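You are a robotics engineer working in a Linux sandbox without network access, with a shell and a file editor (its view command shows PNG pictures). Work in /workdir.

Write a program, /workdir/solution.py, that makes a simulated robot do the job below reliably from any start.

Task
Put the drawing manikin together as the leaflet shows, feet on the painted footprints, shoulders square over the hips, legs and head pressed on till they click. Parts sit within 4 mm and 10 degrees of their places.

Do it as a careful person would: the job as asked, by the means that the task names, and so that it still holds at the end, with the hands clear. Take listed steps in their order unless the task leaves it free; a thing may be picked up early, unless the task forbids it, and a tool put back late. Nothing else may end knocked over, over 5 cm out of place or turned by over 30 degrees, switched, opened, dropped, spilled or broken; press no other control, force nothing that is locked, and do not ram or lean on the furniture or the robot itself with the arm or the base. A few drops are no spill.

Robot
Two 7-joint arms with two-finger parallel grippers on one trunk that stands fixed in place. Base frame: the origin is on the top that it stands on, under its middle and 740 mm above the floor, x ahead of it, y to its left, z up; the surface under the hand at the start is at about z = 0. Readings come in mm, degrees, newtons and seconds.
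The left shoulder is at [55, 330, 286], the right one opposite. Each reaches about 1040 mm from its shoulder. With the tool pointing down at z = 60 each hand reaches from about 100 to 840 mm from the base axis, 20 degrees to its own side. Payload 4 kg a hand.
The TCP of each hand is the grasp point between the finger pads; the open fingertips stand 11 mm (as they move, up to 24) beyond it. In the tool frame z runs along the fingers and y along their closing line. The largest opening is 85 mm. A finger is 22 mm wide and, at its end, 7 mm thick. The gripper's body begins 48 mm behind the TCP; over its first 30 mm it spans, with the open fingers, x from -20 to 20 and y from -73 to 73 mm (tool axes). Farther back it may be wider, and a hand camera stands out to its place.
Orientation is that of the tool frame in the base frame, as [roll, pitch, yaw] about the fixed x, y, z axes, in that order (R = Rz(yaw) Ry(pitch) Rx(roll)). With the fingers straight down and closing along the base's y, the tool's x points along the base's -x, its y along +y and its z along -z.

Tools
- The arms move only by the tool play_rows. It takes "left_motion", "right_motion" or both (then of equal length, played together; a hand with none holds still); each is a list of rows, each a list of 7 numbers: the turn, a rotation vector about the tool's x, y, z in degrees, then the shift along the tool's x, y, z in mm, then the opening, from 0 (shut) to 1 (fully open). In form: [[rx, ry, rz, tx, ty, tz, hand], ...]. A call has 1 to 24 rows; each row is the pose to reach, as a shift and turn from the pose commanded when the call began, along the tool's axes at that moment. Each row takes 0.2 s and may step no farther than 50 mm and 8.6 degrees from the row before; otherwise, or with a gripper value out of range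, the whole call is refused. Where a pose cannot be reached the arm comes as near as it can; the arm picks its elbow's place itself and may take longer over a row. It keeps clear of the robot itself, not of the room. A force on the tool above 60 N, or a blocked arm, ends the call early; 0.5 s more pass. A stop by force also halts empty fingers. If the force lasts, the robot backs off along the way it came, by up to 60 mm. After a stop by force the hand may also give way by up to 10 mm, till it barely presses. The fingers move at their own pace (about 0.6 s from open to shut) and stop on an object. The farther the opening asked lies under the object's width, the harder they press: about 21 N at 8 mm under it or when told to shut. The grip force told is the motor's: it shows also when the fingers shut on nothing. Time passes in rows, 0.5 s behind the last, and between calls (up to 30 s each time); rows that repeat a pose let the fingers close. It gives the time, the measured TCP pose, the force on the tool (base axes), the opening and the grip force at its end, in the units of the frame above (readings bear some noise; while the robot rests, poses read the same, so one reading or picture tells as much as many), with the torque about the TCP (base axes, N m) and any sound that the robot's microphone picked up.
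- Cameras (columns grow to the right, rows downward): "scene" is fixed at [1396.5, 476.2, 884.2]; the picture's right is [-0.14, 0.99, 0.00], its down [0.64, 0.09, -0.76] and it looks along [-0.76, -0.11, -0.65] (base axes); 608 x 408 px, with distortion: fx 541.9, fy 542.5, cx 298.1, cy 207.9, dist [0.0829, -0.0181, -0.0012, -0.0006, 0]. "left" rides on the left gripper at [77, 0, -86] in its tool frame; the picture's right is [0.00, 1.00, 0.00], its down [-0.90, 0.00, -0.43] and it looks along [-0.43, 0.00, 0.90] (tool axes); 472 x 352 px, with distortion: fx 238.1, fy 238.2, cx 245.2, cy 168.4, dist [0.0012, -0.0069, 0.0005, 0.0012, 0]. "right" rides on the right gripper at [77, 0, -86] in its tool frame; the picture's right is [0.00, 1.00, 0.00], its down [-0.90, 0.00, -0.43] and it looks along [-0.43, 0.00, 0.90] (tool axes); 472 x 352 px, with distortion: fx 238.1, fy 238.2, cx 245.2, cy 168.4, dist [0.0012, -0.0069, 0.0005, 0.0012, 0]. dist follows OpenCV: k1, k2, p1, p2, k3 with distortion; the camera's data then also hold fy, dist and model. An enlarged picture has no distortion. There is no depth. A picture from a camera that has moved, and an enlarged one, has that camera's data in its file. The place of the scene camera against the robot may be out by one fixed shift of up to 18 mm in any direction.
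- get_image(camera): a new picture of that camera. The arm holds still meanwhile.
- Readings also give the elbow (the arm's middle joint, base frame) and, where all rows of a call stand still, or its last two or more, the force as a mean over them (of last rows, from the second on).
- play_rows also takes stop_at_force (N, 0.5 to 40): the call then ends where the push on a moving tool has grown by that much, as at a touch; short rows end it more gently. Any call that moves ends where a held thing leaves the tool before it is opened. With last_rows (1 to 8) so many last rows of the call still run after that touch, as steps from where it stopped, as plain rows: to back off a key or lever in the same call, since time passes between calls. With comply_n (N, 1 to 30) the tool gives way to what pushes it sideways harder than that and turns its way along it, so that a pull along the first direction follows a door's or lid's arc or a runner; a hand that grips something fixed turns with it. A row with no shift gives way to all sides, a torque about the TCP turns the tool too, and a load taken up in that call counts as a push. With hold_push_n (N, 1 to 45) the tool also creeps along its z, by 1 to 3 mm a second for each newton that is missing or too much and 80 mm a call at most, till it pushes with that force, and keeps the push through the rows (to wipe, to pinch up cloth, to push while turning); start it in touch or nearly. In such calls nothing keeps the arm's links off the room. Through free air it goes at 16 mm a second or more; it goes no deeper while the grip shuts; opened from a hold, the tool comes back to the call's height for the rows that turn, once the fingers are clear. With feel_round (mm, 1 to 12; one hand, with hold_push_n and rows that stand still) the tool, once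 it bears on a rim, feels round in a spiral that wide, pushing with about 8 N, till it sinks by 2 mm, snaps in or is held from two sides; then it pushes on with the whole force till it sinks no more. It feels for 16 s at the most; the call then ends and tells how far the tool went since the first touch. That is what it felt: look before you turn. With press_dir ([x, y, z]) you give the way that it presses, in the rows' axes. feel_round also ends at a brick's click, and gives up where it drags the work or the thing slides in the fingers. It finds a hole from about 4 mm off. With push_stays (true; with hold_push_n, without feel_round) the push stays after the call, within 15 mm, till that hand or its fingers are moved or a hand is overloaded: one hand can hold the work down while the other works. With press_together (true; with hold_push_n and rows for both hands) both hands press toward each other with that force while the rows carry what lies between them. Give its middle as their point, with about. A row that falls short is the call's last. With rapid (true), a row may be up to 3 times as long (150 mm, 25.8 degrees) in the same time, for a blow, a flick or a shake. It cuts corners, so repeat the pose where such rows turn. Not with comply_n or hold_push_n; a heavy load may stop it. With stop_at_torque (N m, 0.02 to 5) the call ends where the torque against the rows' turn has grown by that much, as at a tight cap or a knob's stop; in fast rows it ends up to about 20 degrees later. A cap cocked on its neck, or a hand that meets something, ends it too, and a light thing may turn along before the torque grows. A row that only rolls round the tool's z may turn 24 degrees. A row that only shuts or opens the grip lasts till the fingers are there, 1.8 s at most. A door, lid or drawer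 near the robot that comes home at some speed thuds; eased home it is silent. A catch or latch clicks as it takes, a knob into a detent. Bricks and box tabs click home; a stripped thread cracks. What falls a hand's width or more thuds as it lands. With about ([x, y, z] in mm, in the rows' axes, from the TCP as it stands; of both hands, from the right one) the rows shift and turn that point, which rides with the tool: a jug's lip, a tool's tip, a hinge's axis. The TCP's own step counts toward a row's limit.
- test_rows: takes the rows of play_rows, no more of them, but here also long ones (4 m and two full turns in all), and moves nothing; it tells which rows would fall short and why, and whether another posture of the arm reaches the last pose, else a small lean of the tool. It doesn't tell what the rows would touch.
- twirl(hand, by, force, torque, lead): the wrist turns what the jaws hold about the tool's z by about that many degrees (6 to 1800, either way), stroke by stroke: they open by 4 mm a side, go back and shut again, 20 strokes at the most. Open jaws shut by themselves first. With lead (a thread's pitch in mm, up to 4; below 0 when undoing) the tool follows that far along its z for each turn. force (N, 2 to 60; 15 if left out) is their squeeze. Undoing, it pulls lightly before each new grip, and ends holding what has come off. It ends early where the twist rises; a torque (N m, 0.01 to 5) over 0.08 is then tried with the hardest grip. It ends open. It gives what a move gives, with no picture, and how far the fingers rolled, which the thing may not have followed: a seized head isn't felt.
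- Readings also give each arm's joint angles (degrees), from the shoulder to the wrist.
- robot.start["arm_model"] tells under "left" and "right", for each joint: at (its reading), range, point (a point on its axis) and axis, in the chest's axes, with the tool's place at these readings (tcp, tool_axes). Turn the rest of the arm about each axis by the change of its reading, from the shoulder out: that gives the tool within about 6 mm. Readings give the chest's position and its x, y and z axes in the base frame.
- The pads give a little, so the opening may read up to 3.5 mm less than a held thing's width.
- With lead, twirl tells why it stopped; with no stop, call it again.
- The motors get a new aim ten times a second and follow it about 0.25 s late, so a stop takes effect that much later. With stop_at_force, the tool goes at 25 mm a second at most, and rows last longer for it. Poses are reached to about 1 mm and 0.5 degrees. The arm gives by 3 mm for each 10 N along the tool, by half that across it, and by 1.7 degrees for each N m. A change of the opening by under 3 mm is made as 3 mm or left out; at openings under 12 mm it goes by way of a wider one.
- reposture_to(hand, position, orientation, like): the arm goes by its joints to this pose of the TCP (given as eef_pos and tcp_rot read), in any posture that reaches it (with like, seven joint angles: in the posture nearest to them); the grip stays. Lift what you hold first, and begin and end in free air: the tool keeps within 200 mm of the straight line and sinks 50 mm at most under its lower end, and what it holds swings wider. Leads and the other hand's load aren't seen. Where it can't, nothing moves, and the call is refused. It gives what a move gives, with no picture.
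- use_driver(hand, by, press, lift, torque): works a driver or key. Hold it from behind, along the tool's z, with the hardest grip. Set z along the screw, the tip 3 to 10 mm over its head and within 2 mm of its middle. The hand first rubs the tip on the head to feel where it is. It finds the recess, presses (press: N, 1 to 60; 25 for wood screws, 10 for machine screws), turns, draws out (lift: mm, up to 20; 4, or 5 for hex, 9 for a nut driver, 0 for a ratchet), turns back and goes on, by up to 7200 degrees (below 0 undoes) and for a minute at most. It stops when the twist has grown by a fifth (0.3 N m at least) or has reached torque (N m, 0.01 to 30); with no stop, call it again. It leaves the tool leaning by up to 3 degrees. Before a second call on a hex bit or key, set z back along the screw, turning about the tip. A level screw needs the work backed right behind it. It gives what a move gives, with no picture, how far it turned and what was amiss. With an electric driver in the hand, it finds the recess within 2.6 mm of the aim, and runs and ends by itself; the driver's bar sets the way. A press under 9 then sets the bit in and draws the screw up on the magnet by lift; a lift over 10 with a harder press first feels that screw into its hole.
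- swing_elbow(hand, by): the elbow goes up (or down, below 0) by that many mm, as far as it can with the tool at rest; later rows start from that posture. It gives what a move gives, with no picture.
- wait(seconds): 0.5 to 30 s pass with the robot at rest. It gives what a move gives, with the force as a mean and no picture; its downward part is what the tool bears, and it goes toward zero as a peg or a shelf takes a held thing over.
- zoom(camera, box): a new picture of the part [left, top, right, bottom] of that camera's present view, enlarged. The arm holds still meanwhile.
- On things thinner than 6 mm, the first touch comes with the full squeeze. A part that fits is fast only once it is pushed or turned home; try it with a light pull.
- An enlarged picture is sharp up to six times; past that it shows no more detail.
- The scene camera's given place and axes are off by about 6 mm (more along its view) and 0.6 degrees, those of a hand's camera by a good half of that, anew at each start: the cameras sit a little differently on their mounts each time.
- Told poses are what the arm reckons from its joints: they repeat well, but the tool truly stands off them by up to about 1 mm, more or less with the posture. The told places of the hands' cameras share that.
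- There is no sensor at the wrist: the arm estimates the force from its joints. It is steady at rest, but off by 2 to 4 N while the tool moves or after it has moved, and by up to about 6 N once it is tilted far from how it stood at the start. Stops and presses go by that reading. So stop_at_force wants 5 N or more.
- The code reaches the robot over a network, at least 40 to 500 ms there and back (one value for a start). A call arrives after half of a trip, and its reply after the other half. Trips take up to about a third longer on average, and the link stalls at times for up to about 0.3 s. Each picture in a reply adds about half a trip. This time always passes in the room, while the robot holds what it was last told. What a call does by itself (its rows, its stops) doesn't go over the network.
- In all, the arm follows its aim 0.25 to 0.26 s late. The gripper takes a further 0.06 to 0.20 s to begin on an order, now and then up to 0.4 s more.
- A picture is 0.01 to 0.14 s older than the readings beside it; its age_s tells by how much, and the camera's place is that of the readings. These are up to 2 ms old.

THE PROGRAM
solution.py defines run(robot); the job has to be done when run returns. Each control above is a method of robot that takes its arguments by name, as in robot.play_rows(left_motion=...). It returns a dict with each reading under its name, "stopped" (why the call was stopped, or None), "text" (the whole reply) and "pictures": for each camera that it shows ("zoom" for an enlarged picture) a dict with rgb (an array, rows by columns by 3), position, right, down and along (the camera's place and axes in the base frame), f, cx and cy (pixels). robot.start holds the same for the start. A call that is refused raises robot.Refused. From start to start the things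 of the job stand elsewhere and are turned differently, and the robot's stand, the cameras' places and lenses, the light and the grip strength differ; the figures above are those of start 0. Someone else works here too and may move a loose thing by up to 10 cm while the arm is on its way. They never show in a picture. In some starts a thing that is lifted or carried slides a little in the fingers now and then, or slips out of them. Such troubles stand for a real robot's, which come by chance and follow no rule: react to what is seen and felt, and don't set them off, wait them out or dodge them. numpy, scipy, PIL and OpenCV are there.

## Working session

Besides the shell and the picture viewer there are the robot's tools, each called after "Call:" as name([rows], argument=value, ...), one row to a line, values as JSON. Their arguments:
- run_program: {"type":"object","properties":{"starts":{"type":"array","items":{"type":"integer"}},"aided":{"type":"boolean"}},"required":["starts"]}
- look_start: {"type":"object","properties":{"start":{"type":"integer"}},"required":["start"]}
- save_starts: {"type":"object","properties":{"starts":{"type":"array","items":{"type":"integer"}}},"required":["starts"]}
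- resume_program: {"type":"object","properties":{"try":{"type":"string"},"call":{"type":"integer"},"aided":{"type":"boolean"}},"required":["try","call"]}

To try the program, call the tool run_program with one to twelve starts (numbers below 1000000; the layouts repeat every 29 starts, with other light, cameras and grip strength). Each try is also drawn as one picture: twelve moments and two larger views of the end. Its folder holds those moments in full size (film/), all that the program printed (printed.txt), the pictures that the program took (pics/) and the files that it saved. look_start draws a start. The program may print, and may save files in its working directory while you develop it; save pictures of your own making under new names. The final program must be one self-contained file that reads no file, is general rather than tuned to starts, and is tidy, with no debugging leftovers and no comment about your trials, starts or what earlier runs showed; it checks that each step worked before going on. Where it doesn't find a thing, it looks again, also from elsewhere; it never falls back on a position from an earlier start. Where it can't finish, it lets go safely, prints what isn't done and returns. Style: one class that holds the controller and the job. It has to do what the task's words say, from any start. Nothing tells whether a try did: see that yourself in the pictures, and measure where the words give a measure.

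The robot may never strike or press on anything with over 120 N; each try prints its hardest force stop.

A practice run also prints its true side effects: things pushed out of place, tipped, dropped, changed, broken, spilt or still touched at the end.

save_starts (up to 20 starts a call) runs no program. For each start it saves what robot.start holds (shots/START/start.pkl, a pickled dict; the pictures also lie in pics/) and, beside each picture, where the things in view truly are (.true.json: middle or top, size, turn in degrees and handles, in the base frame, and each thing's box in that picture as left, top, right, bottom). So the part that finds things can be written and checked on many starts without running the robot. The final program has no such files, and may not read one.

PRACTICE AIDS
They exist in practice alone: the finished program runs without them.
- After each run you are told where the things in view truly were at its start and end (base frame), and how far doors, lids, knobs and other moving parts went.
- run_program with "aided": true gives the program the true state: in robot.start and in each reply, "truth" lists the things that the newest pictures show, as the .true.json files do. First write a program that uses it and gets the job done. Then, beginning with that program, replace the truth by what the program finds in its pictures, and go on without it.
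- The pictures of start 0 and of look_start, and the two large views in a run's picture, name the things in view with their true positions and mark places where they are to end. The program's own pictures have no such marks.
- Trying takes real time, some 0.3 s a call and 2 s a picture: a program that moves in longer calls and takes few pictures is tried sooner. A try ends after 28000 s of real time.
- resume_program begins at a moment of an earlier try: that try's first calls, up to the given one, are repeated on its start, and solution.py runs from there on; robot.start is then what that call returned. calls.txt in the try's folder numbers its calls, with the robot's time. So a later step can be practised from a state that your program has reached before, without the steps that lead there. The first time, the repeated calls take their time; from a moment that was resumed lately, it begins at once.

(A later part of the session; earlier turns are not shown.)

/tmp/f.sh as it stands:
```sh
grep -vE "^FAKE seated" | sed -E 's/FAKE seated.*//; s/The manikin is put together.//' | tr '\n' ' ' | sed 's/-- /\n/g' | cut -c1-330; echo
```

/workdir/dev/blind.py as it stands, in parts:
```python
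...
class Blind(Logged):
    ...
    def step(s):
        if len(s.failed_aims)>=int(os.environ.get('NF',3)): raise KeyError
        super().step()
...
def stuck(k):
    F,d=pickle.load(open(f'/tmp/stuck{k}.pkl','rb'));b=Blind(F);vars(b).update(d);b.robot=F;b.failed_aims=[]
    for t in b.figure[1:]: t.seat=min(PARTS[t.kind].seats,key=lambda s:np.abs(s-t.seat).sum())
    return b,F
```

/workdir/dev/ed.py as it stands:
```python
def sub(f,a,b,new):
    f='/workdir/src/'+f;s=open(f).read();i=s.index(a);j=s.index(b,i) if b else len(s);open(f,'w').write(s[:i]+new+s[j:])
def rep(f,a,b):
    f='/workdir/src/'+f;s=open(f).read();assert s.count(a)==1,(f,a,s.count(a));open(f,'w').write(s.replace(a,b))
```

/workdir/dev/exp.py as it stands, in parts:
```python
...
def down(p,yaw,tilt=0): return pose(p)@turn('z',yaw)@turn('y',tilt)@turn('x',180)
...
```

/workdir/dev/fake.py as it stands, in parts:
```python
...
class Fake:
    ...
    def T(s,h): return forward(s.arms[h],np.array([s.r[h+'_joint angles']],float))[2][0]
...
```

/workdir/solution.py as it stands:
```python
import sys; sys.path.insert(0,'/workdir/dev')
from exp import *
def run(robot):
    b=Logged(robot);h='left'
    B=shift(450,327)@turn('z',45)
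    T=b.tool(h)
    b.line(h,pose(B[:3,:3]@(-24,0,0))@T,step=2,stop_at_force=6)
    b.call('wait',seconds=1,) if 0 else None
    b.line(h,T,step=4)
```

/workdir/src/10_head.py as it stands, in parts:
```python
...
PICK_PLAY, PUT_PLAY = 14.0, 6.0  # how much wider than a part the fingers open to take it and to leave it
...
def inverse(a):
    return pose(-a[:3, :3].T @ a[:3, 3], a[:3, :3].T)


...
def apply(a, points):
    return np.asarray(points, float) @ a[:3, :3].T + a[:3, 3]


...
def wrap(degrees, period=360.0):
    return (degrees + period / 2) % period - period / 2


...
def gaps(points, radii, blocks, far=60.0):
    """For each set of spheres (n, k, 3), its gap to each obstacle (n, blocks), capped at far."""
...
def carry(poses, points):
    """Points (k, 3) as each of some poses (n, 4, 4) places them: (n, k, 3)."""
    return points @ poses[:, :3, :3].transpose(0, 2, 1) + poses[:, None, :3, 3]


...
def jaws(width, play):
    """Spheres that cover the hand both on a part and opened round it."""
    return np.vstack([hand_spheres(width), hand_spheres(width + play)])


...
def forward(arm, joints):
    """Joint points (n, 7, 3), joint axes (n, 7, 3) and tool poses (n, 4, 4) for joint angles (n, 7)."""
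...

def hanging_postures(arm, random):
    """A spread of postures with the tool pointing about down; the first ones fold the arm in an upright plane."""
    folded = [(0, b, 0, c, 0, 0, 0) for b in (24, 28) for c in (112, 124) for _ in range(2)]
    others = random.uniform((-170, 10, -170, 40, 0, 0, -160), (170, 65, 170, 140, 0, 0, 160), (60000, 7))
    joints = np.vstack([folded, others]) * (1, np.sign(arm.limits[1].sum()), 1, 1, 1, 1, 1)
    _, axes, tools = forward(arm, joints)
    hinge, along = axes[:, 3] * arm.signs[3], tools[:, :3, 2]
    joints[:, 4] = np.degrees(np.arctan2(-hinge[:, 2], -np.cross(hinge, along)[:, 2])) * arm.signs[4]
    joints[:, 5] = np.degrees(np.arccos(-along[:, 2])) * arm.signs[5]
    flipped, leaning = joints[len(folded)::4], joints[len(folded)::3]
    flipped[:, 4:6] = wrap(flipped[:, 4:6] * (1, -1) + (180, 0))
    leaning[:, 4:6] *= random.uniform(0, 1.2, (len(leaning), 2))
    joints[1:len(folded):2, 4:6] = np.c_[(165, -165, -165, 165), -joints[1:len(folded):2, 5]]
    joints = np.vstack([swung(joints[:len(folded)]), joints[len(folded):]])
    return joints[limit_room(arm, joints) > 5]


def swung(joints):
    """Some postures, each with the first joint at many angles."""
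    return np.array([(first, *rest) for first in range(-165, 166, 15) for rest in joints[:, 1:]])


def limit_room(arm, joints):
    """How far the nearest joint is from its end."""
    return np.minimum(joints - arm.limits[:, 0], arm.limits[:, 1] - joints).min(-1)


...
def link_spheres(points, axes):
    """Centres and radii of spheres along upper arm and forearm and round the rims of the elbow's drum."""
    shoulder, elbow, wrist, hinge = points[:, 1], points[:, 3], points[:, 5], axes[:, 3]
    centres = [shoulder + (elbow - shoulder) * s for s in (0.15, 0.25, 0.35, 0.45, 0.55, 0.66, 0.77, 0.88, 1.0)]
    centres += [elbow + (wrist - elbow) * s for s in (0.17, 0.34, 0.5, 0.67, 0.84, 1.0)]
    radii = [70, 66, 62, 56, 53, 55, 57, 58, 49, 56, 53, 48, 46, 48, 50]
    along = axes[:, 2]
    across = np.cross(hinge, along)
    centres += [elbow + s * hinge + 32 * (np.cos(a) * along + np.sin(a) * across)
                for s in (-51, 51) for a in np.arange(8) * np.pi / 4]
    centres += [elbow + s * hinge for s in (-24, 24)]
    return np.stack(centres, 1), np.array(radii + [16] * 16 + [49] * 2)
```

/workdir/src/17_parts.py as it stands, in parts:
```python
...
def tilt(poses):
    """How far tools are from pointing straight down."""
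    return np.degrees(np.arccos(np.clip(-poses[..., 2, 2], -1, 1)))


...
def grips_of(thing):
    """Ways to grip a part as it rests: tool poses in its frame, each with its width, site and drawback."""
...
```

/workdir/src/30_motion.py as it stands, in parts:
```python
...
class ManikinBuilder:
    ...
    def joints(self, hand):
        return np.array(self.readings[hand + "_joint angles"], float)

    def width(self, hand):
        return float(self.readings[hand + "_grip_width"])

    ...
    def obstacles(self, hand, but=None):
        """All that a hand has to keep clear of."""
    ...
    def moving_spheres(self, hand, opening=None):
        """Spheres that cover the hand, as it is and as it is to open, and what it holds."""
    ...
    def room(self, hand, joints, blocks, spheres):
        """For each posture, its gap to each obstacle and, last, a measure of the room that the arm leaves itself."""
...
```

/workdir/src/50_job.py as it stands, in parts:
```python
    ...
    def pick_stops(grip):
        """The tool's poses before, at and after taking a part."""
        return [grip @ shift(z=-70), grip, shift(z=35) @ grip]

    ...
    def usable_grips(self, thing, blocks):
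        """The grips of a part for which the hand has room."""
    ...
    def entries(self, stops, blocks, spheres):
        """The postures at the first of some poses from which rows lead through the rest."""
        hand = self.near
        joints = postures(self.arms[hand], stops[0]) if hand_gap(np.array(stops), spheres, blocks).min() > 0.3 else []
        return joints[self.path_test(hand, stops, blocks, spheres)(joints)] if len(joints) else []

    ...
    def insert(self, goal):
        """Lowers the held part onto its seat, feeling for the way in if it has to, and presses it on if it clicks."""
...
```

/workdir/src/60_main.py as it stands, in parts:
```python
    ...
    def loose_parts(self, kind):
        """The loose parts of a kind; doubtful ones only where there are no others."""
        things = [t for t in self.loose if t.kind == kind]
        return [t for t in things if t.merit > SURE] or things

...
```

```bash
cd /workdir; cat > /tmp/t6.py <<'E'
import sys;sys.path.insert(0,'/workdir/dev')
from blind import *
class Dbg(Blind):
    def ramps(s,hand,goals,*a):
        r,k=super().ramps(hand,goals,*a);print('\n  feasible',[(apply(inverse(s.board),g[:3,3]),round(float(tilt(g)))) for g in goals],'rises',len(r),'sinks',len(k))
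        for x in sorted(k,key=lambda x:x.drawback)[:4]: print('     sink',x.joints.round(),len(x.rows),round(x.drawback))
        print('     rise',r[-1].joints.round());return r,k
    def find_detour(s,hand,rises,sinks,*a):
        w=super().find_detour(hand,rises,sinks,*a);print('   detour',len(rises),len(sinks),w and [q.round() for q in w[1]]);return w
for k in eval(sys.argv[1]):
    b,F=stuck(k);b.__class__=Dbg;print('--',k,b.joints(b.near).round())
    try: b.step();print('OK')
    except RuntimeError as e: print(e)
E
OMP_NUM_THREADS=1 python3 /tmp/t6.py "[4,11,12,26]"; cat /tmp/b1.txt | bash /tmp/f.sh | tail -7; cat /tmp/b2.txt | bash /tmp/f.sh | tail -7; grep -A8 -- "-- 12\|-- 26" /tmp/b1.txt | cut -c1-400
```

```text
-- 4 [  64.  -27.   11.  127. -159.  -70.  -60.]

  feasible [(array([-159.8,  -87. ,  214.1]), 0), (array([ -97.3, -151.7,  214.1]), 0), (array([-128.5, -119.3,  214.1]), 0), (array([-192.2, -118.2,  214.1]), 0)] rises 5 sinks 257
     sink [-156.  -31. -136.   71.  -21.   86. -164.] 3 89
     sink [-155.  -33. -137.   80.  -22.   76. -162.] 2 90
     sink [-155.  -35. -138.   84.  -24.   71. -161.] 1 91
     sink [-158.  -30. -138.   61.  -20.   96. -166.] 5 92
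     rise [  65.  -28.    9.  116. -161.  -81.  -57.]
   detour 13 289 None
   detour 21 321 None
plan stand_off ['leg'] None 15; the arm finds no way there
-- 11 [-135.  -56.  -78.  106.  -55.   91. -160.]
grip leg None; 
  feasible [(array([-397.9,   33. ,  185.6]), 16), (array([-397.9,  -57. ,  185.6]), 16), (array([-397.9,  -12. ,  185.6]), 16), (array([-424.3,   33. ,  185.6]), 16)] rises 5 sinks 62
     sink [ 161.  -35. -163.   36.   -6.   94.  165.] 8 100
     sink [ 168.  -35. -163.   36.   -4.   95.  159.] 9 104
     sink [ 160.  -42. -165.   36.   -6.   87.  164.] 6 108
     sink [ 160.  -48. -165.   36.   -6.   82.  164.] 4 113
     rise [-136.  -44.  -70.   83.  -44.  109. -169.]
   detour 13 78 None
   detour 21 102 None
plan stand_off ['leg'] None 10; the arm finds no way there
-- 12 [-130.  -22. -100.   90.  -22.   86.  121.]

  feasible [(array([344.2, 193.7,  83.4]), 60), (array([352.8, 149.5,  83.4]), 60), (array([318.7, 188.7,  83.4]), 60), (array([327.2, 144.6,  83.4]), 60)] rises 8 sinks 49
     sink [ -30.  -60. -134.  124.   -3.   59. -135.] 1 100
     sink [ -38.  -55. -148.  124.    7.   58. -149.] 1 103
     sink [ -22.  -60. -134.  127.   -9.   61. -135.] 1 105
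     sink [ -31.  -55. -147.  127.    1.   59. -149.] 1 109
     rise [-133.  -20. -100.   72.  -21.  103.  118.]
   detour 16 73 None
   detour 24 97 None
plan stand_off ['head'] None 17; the arm finds no way there
-- 26 [120. -30.  90. 120.  13.  66. -82.]

  feasible [(array([183.4,  80. , 214.2]), 18)] rises 2 sinks 31
     sink [-104.  -32.  -66.  111.  -29.  102.   -1.] 3 57
     sink [-109.  -34.  -73.  119.  -33.   93.    4.] 2 59
     sink [-113.  -43.  -68.  119.  -35.  100.   14.] 2 61
     sink [-105.  -26.  -79.  119.  -29.   86.   -6.] 2 63
     rise [117. -28.  87. 117.  12.  70. -81.]
   detour 10 63 None
   detour 18 95 None
plan close_on ['arm'] None 8; the hand can't get at the arm
25 grip leg (239, 44);  grip arm (103, 3);  grip head (217, 60);   END 374.2 cpu 67 rep 41 seated 9 
26  grip arm (109, 3); plan stand_off ['arm'] None 6; Trying again: the arm finds no way there. plan close_on ['arm'] None 5; Trying again: the hand can't get at the arm. grip arm (105, 18); plan close_on ['arm'] None 8; Trying again: the hand can't get at the arm. plan stand_off ['arm'] None 7; Trying again: the arm finds no wa
4 plan stand_off ['leg'] None 9; Trying again: the arm finds no way there. plan stand_off ['leg'] None 10; Trying again: the arm finds no way there. plan stand_off ['leg'] None 13; Trying again: the arm finds no way there. STUCK leg END 30.2 cpu 41 rep 5 seated 0 
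0  grip hips (127, 30);  grip arm (117, 3);   END 301.0 cpu 49 rep 23 seated 9 
3  grip hips (105, 15);  grip ball (137, 0);  grip arm (101, 12);  grip neck (128, 0);   END 396.2 cpu 76 rep 48 seated 9 
5  grip arm (103, 3);   END 289.3 cpu 51 rep 18 seated 9 

18 grip leg (127, 0);  grip arm (103, 3);   END 360.3 cpu 63 rep 41 seated 9 
19  grip hips (97, 15);  grip head (155, 30);   END 287.9 cpu 51 rep 19 seated 9 
20 ADDED neck plan stand_off ['chest'] 1 10;  grip arm (106, 3);   END 306.5 cpu 54 rep 22 seated 9 
21  grip arm (100, 12);  grip neck (95, 0);  grip head (102, 0);   END 298.8 cpu 45 rep 19 seated 9 
22 grip leg (111, 15);  grip arm (106, 12);   END 255.8 cpu 43 rep 9 seated 9 
23 grip leg (170, 44);  grip arm (101, 12); plan stand_off ['arm'] 1 8;  grip neck (122, 15);   END 285.5 cpu 57 rep 14 seated 9 

-- 12 grip leg None; FAKE seated leg [-0.  0. -1.] 0.0
grip leg None; grip leg None; FAKE set down leg [-121.7  -35.1   18.9] [ 0. -1.  0.]
grip leg None; grip leg None; FAKE set down leg [ 221.6 -100.4   10. ] [ 0. -0.  1.]
FAKE seated leg [-0. -0. -1.] -0.0
grip hips (151, 33); FAKE seated hips [-0.  0. -1.] 0.0
FAKE seated ball [ 0.  0. -1.] -120.0
FAKE seated chest [ 0. -0. -1.] 0.0
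grip arm (103, 3); FAKE seated arm [ 0. -0. -1.] -0.0
FAKE seated arm [-0. -0. -1.] -0.0
--
-- 26 FAKE seated leg [-0.  0. -1.] 0.0
FAKE seated leg [ 0.  0. -1.] 0.0
FAKE seated hips [ 0.  0. -1.] 0.0
FAKE seated ball [ 0.  0. -1.] 150.0
FAKE seated chest [ 0. -0. -1.] -0.0
grip arm (109, 3); plan stand_off ['arm'] None 6; Trying again: the arm finds no way there.
FAKE seated arm [-0.  0. -1.] 0.0
plan close_on ['arm'] None 5; Trying again: the hand can't get at the arm.
grip arm (105, 18); plan close_on ['arm'] None 8; Trying again: the hand can't get at the arm.
```

Call:
look_start(start=2)

```text
clock: 0.0
left_eef_pos: [353.8, 443.8, 339.5]
left_tcp_rot: [179.9, -0.1, -179.8]
left_contact_force: [0.0, 0.0, 0.0]
left_ft_torque: [0.0, 0.0, 0.0]
left_grip_width: 85.1
left_gripper_force: 0.2
left_joint angles: [82.4, -25.4, 75.6, 101.2, 24.6, 86.0, 169.7]
left_elbow: [46.9, 505.1, 669.0]
right_eef_pos: [375.4, 27.0, 339.6]
right_tcp_rot: [180.0, 0.0, -180.0]
right_contact_force: [0.0, 0.0, 0.0]
right_ft_torque: [0.0, 0.0, 0.0]
right_grip_width: 85.1
right_gripper_force: 0.0
right_joint angles: [49.4, 22.7, 1.6, 71.8, -0.6, 85.5, 132.1]
right_elbow: [169.9, -210.2, 673.9]
chest position: [-0.1, 0.1, 285.7]
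chest axes: [[1.0, 0.0002, 0.0], [-0.0002, 1.0, 0.0], [0.0, 0.0, 1.0]]
pictures: runs/024_start2/pics/000_scene.png, runs/024_start2/pics/000_right.png, runs/024_start2/pics/000_left.png
```

View /workdir/runs/024_start2/pics/000_scene.png

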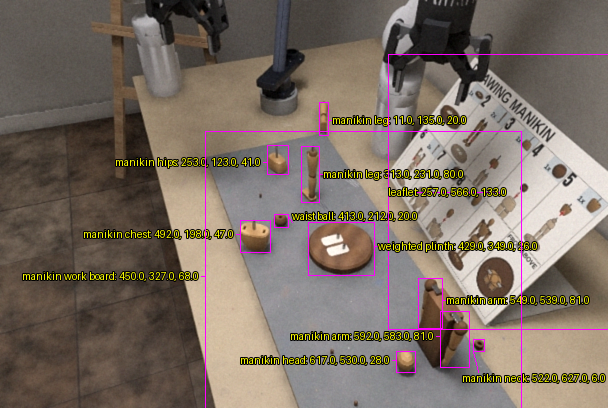

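View /workdir/runs/024_start2/pics/000_left.png

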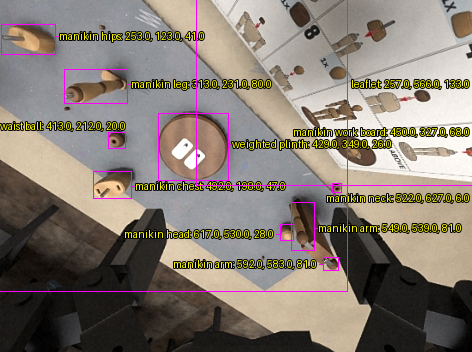

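```bash
cd /workdir; cat > /tmp/t7.py <<'E'
import sys;sys.path.insert(0,'/workdir/dev')
from blind import *
rng=np.random.default_rng(0)
for k in eval(sys.argv[1]):
    b,F=stuck(k);h=b.near;arm=b.arms[h];print('--',k,arm.limits.tolist(),b.width(h))
    blocks=b.obstacles(h);sp=b.moving_spheres(h)+(0,0,0,SWING)
    H=hanging_postures(arm,rng)[:23*8];t0=time.time();R=b.room(h,H,blocks,sp);print('hw',np.c_[H[::1,0],R.min(1)].reshape(-1,8,2)[:,:,1].round().astype(int).T if len(H)==184 else '',time.time()-t0)
    q=np.array([45,-25,0,124,0,80,0.])
    for q1 in list(range(45,136,15))+list(range(45,-91,-15)):
        if q1==45: q=np.array([45,-25,0,124,0,80,0.])
        q[0]=q1
        for it in range(8):
            Q=q+rng.normal(0,1,(60,7))*(0,1.5,5,3,6,6,12);Q[0]=q;R=b.room(h,Q,blocks,sp);i=(np.minimum(R,30).min(1)+np.minimum(R,30).mean(1)).argmax();q=Q[i].copy()
        print(q.round(),R[i].min().round(1),R[i].argmin()-len(blocks),len(blocks))
E
OMP_NUM_THREADS=1 python3 /tmp/t7.py "[4,26]"
```

```text
-- 4 [[-175.0, 175.0], [-126.0, 0.0], [-175.0, 175.0], [2.0, 145.0], [-175.0, 175.0], [-117.0, 117.0], [-175.0, 175.0]] 85.0
hw [[ -2  -2  -8 -15  -2 -21  -2  -2  -1   1   1   1   1   1   1   1   1   1   1   1  -1  -2  -2]
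 [ -2  -2  -2  -2  -2  -2  -2  -2  -1   1   1   1   1   1   1   1   1   1   1   1  -1  -2  -2]
 [ 23   4  -3  -9   3   3   1  13   7  10  10  10  10  10  10  10   5   3   1   2   4   8  12]
 [ 23  27  27  27  22  27  27  13   1  10  10  10  10  10  10  10   5   3   1   2   4   8  12]
 [-11 -11 -11 -11 -11 -11 -11 -11  -9   4   6   7   3  -6  -1  -3   3  -1  -3  -2 -10 -11 -11]
 [-11 -11 -11 -11 -11 -11 -11 -11  -9   4   6   7   3  -6  -1  -3   3  -1  -3  -2 -10 -11 -11]
 [ 22  27  20  12  23  16  11  25  16  13  21  21   3  -6  -1  -3   3  -1  -3  -2   0   5  10]
 [ 19  19  19  19  19  18   9  19  19  19  19  19   3  -6  -1  -3   3  -1  -3  -2   0   5  10]] 0.008513450622558594
[ 45. -25.   0. 123.  12.  82.  12.] 14.1 -19 57
[ 60. -24.   2. 131.  20.  68.  43.] 9.5 -19 57
[ 75. -23.   0. 123.  21.  66.  43.] 6.2 -47 57
[ 90. -22.   0. 126.  21.  69.  42.] 4.2 -19 57
[105. -22.  -2. 122.  16.  84.  56.] 3.4 -19 57
[120. -22.  -1. 123.   8.  79.  51.] 3.8 -19 57
[135. -22. -19. 122. -16.  71.   9.] 6.2 -19 57
[ 45. -26.   1. 126.  -3.  75. -17.] 14.1 -19 57
[ 30. -26. -11. 124.   7.  83. -33.] 14.1 -48 57
[ 15. -27. -14. 123.  16.  92. -64.] 16.7 -48 57
[  0. -29. -12. 124.  46.  99. -47.] 25.1 -47 57
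[-15. -31. -14. 125.  33.  98. -49.] 31.4 -47 57
[-30. -31. -14. 125.  33.  98. -49.] 31.4 -47 57
[-45. -31. -14. 125.  33.  98. -49.] 31.4 -47 57
[-60. -31. -14. 125.  33.  98. -49.] 30.3 -56 57
[-75. -27. -18. 126.  36. 100. -40.] 33.1 -56 57
[-90. -26. -24. 120.  36. 104. -40.] 30.6 -46 57
-- 26 [[-175.0, 175.0], [-126.0, 0.0], [-175.0, 175.0], [2.0, 145.0], [-175.0, 175.0], [-117.0, 117.0], [-175.0, 175.0]] 32.8
hw [[ -2  -2  -8  -2  -2  -2  -2  -2  -1   1   1   1   1   1   1   1   1   1   1   1  -1  -2  -2]
 [ -2  -2  -2  -2  -2  -2  -2  -2  -1   1   1   1   1   1   1   1   1   1   1   1  -1  -2  -2]
 [ 26   4  -3   5   9  -3  -5  -7  10  10  10  10  10  10   6   3   1   2   4   7  10  14  22]
 [ 27  27  27  27  27  27  25  10  -5   5  10  10  10  10   6   3   1   2   4   7  10  14  22]
 [-11 -11 -11 -11 -11 -11 -11 -11  -9   4   6   7   3  -6  -2  -3  -3  -2   0   3 -10 -11 -11]
 [-11 -11 -11 -11 -11 -11 -11 -11 -10   3   6   7   3  -6  -2  -3  -3  -2   0   4 -10 -11 -11]
 [ 31  27  20  17   9  -1   3   1  22  21  21  20   3  -6  -2  -3  -3  -2   0   4   9  15  21]
 [ 19  19  19  16   4  14  19  19  19  19  19  19   3  -6  -2  -3  -3  -2   0   4   9  15  19]] 0.007379293441772461
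[ 45. -23.  -0. 120. -13.  74.   1.] 6.4 -47 57
[ 60. -22.   0. 127. -21.  68.   4.] 4.3 -38 57
[ 75. -22.  -1. 126. -21.  72.  -9.] 3.4 -38 57
[ 90. -22.   0. 125. -44.  78.   8.] 3.6 -38 57
[105. -22.  -0. 135. -18.  67.  12.] 5.1 -38 57
[120. -23.  -0. 131.  -4.  65.  44.] 7.6 -38 57
[135. -24. -22. 133.  14.  55.  25.] 11.7 -38 57
[ 45. -23.  -1. 123. -13.  61. -11.] 6.4 -38 57
[ 30. -24.  -2. 130. -19.  58. -49.] 9.9 -38 57
[ 15. -26.  -1. 124. -24.  52. -39.] 14.6 -38 57
[  0. -28. -12. 128. -19.  71. -18.] 20.4 -38 57
[-15. -35.  34. 130. -30.  60. -44.] 27.5 -38 57
[-30. -31.   3. 133. -18.  62. -18.] 31.2 -44 57
[-45. -31.   3. 133. -18.  62. -18.] 33.5 -47 57
[-60. -31.   3. 133. -18.  62. -18.] 34.8 -56 57
[-75. -30.   2. 132. -25.  66. -22.] 31.0 -56 57
[-90. -28.   1. 130. -35.  66. -22.] 40.0 -56 57
```

```bash
cd /workdir; cat > /tmp/e4.py <<'E'
import sys;sys.path.insert(0,'/workdir/dev')
from ed import *
sub('10_head.py','    centres = [shoulder + (elbow - shoulder) * s for s in (0.15','    along = axes[:, 2]','''    centres = [shoulder + (elbow - shoulder) * s + side * axes[:, 1]
               for s, wide in ((0.12, 24), (0.23, 20), (0.34, 15)) for side in (-wide, wide)]
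    centres += [shoulder + (elbow - shoulder) * s for s in (0.45, 0.55, 0.66, 0.77, 0.88, 1.0)]
    centres += [elbow + (wrist - elbow) * s for s in (0.17, 0.34, 0.5, 0.67, 0.84, 1.0)]
    radii = [49] * 6 + [56, 53, 55, 57, 58, 49, 56, 53, 48, 46, 48, 50]
''')
sub('10_head.py','def hanging_postures(','def swung(','''def hanging_postures(arm, random):
    """A spread of postures with the tool pointing about down.

    The first ones fold the arm in an upright plane, so that the elbow fits between the wall and the shelf."""
    side = (1, np.sign(arm.limits[1].sum()), 1, 1, 1, 1, 1)
    folded = np.array([(0, lift, 0, bend, 0, 0, 0) for lift, bend in ((25.5, 123), (23.5, 128), (29, 124))]) * side
    others = random.uniform((-170, 10, -170, 40, 0, 0, -160), (170, 65, 170, 140, 0, 0, 160), (60000, 7)) * side
    for joints in (folded, others):
        _, axes, tools = forward(arm, joints)
        hinge, along = axes[:, 3] * arm.signs[3], tools[:, :3, 2]
        joints[:, 4] = np.degrees(np.arctan2(-hinge[:, 2], -np.cross(hinge, along)[:, 2])) * arm.signs[4]
        joints[:, 5] = np.degrees(np.arccos(-along[:, 2])) * arm.signs[5]
    others[::4, 4:6] = wrap(others[::4, 4:6] * (1, -1) + (180, 0))
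    others[::3, 4:6] *= random.uniform(0, 1.2, others[::3, 4:6].shape)
    folded = [(*joints[:4], twist, joints[5] * share, 0) for joints in folded
              for twist, share in ((0, 1), (0, 0.75), (165, -0.9), (-165, -0.9))]
    joints = np.vstack([swung(np.array(folded)), others])
    return joints[limit_room(arm, joints) > 5]


''')
E
python3 /tmp/e4.py; OMP_NUM_THREADS=1 python3 /tmp/t6.py "[4,11,26]" | grep -v "sink\|feas"
cat > /tmp/t8.py <<'E'
import sys;sys.path.insert(0,'/workdir/dev')
from blind import *
rng=np.random.default_rng(0)
for k in (1,2):
    b,F=stuck(k);h=b.near;t=b.loose_parts('neck')[0];blocks=b.obstacles(h,but=t);print('--',k,len(grips_of(t)),len(b.usable_grips(t,blocks)))
    G=grips_of(t);P=np.array([t.place@g.tool for g in G]);sp=jaws(15,PICK_PLAY)
    R=gaps(carry(P,sp[:,:3]),sp[:,3],blocks,8);
    for i in np.argsort(-R.min(1))[:6]: print(R[i].min().round(1),R[i].argmin(),np.sort(R[i])[1].round(1),np.argsort(R[i])[1],(inverse(b.board)@P[i])[:3,1:].T.round(2).tolist(),len(b.entries(b.pick_stops(P[i]),blocks,sp)))
E
OMP_NUM_THREADS=1 python3 /tmp/t8.py
```

```text
-- 4 [  64.  -27.   11.  127. -159.  -70.  -60.]

     rise [  65.  -28.    9.  116. -161.  -81.  -57.]
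   detour 13 292 [array([ 112.,  -31.,   93.,  100., -145.,  -41.,  -37.]), array([ 161.,  -35.,  142.,   64., -160.,  -87.,  -16.])]
OK
-- 11 [-135.  -56.  -78.  106.  -55.   91. -160.]
grip leg None; 
     rise [-136.  -44.  -70.   83.  -44.  109. -169.]
   detour 13 63 None
   detour 21 87 None
plan stand_off ['leg'] None 7; the arm finds no way there
-- 26 [120. -30.  90. 120.  13.  66. -82.]

     rise [117. -28.  87. 117.  12.  70. -81.]
OK
-- 1 1620 0
1 7 1 8 [[-0.86, 0.43, 0.26], [-0.42, -0.35, -0.84], [52.63, -159.45, 29.16]] 8
1 7 2 8 [[0.86, -0.43, -0.26], [0.15, 0.71, -0.68], [45.29, -172.99, 27.2]] 0
1 7 2 8 [[-0.86, 0.43, 0.26], [0.15, 0.71, -0.68], [45.29, -172.99, 27.2]] 0
1 7 2 8 [[0.86, -0.43, -0.26], [-0.34, -0.12, -0.93], [50.08, -164.85, 29.64]] 7
1 7 2 8 [[-0.86, 0.43, 0.26], [-0.34, -0.12, -0.93], [50.08, -164.85, 29.64]] 7
1 7 1 8 [[0.86, -0.43, -0.26], [0.02, 0.55, -0.84], [48.28, -168.17, 29.16]] 14
-- 2 3888 0
0 7 0 8 [[-0.94, 0.34, 0.0], [-0.09, -0.24, -0.97], [266.3, 170.17, 26.09]] 0
-1 8 0 7 [[0.94, -0.34, 0.0], [0.0, -0.0, -1.0], [264.41, 164.98, 24.37]] 0
-1 7 -1 8 [[-0.94, 0.34, 0.0], [-0.09, -0.24, -0.97], [266.12, 169.68, 24.16]] 0
-1 8 1 7 [[0.94, -0.34, 0.0], [0.0, -0.0, -1.0], [264.41, 164.98, 25.87]] 0
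-1 8 3 7 [[0.94, -0.34, 0.0], [0.0, -0.0, -1.0], [264.41, 164.98, 27.87]] 0
-2 7 -1 8 [[-0.94, 0.34, 0.0], [-0.09, -0.24, -0.97], [265.99, 169.32, 22.71]] 0
```

```bash
cd /workdir && ls && wc -l src/*.py && cat dev/driver.py && cat dev/build.py && ls runs | tail -20
```

```text
dev
pics
runs
shots
solution.py
src
src_ctx4
src_ctx5
src_ctx6
start0
   352 src/10_head.py
   168 src/15_shapes.py
    79 src/17_parts.py
   187 src/20_vision.py
   170 src/25_detect.py
   422 src/30_motion.py
   284 src/40_look.py
   330 src/50_job.py
   208 src/60_main.py
  2200 total
import sys; sys.path.insert(0,'/workdir/dev')
import exp
from exp import *
def run(robot):
    out=sys.stdout;f=open('detail.txt','w',buffering=1)
    class Tee:
        def write(s,t):
            f.write(t)
            if t.startswith(('Trying','Giving','The ')): out.write(t[:110]+'\n')
        def flush(s): pass
    sys.stdout=Tee()
    b=Logged(robot)
    try: b.build()
    except Exception: traceback.print_exc(file=f);raise
    finally:
        b.save();sys.stdout=out;print('clock',b.readings['clock'])
import glob,sys
open(sys.argv[1] if len(sys.argv)>1 else '/workdir/solution.py','w').write(''.join(open(f).read() for f in sorted(glob.glob('/workdir/src/*.py'))))
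013_start88
013_start89
013_start95
013_start97
013_start98
013_start99
014_start121
014_start123
014_start134
016_start145
016_start153
016_start155
016_start158
016_start161
016_start165
017_start165
018_start165
019_start165
023_start145
024_start2
```

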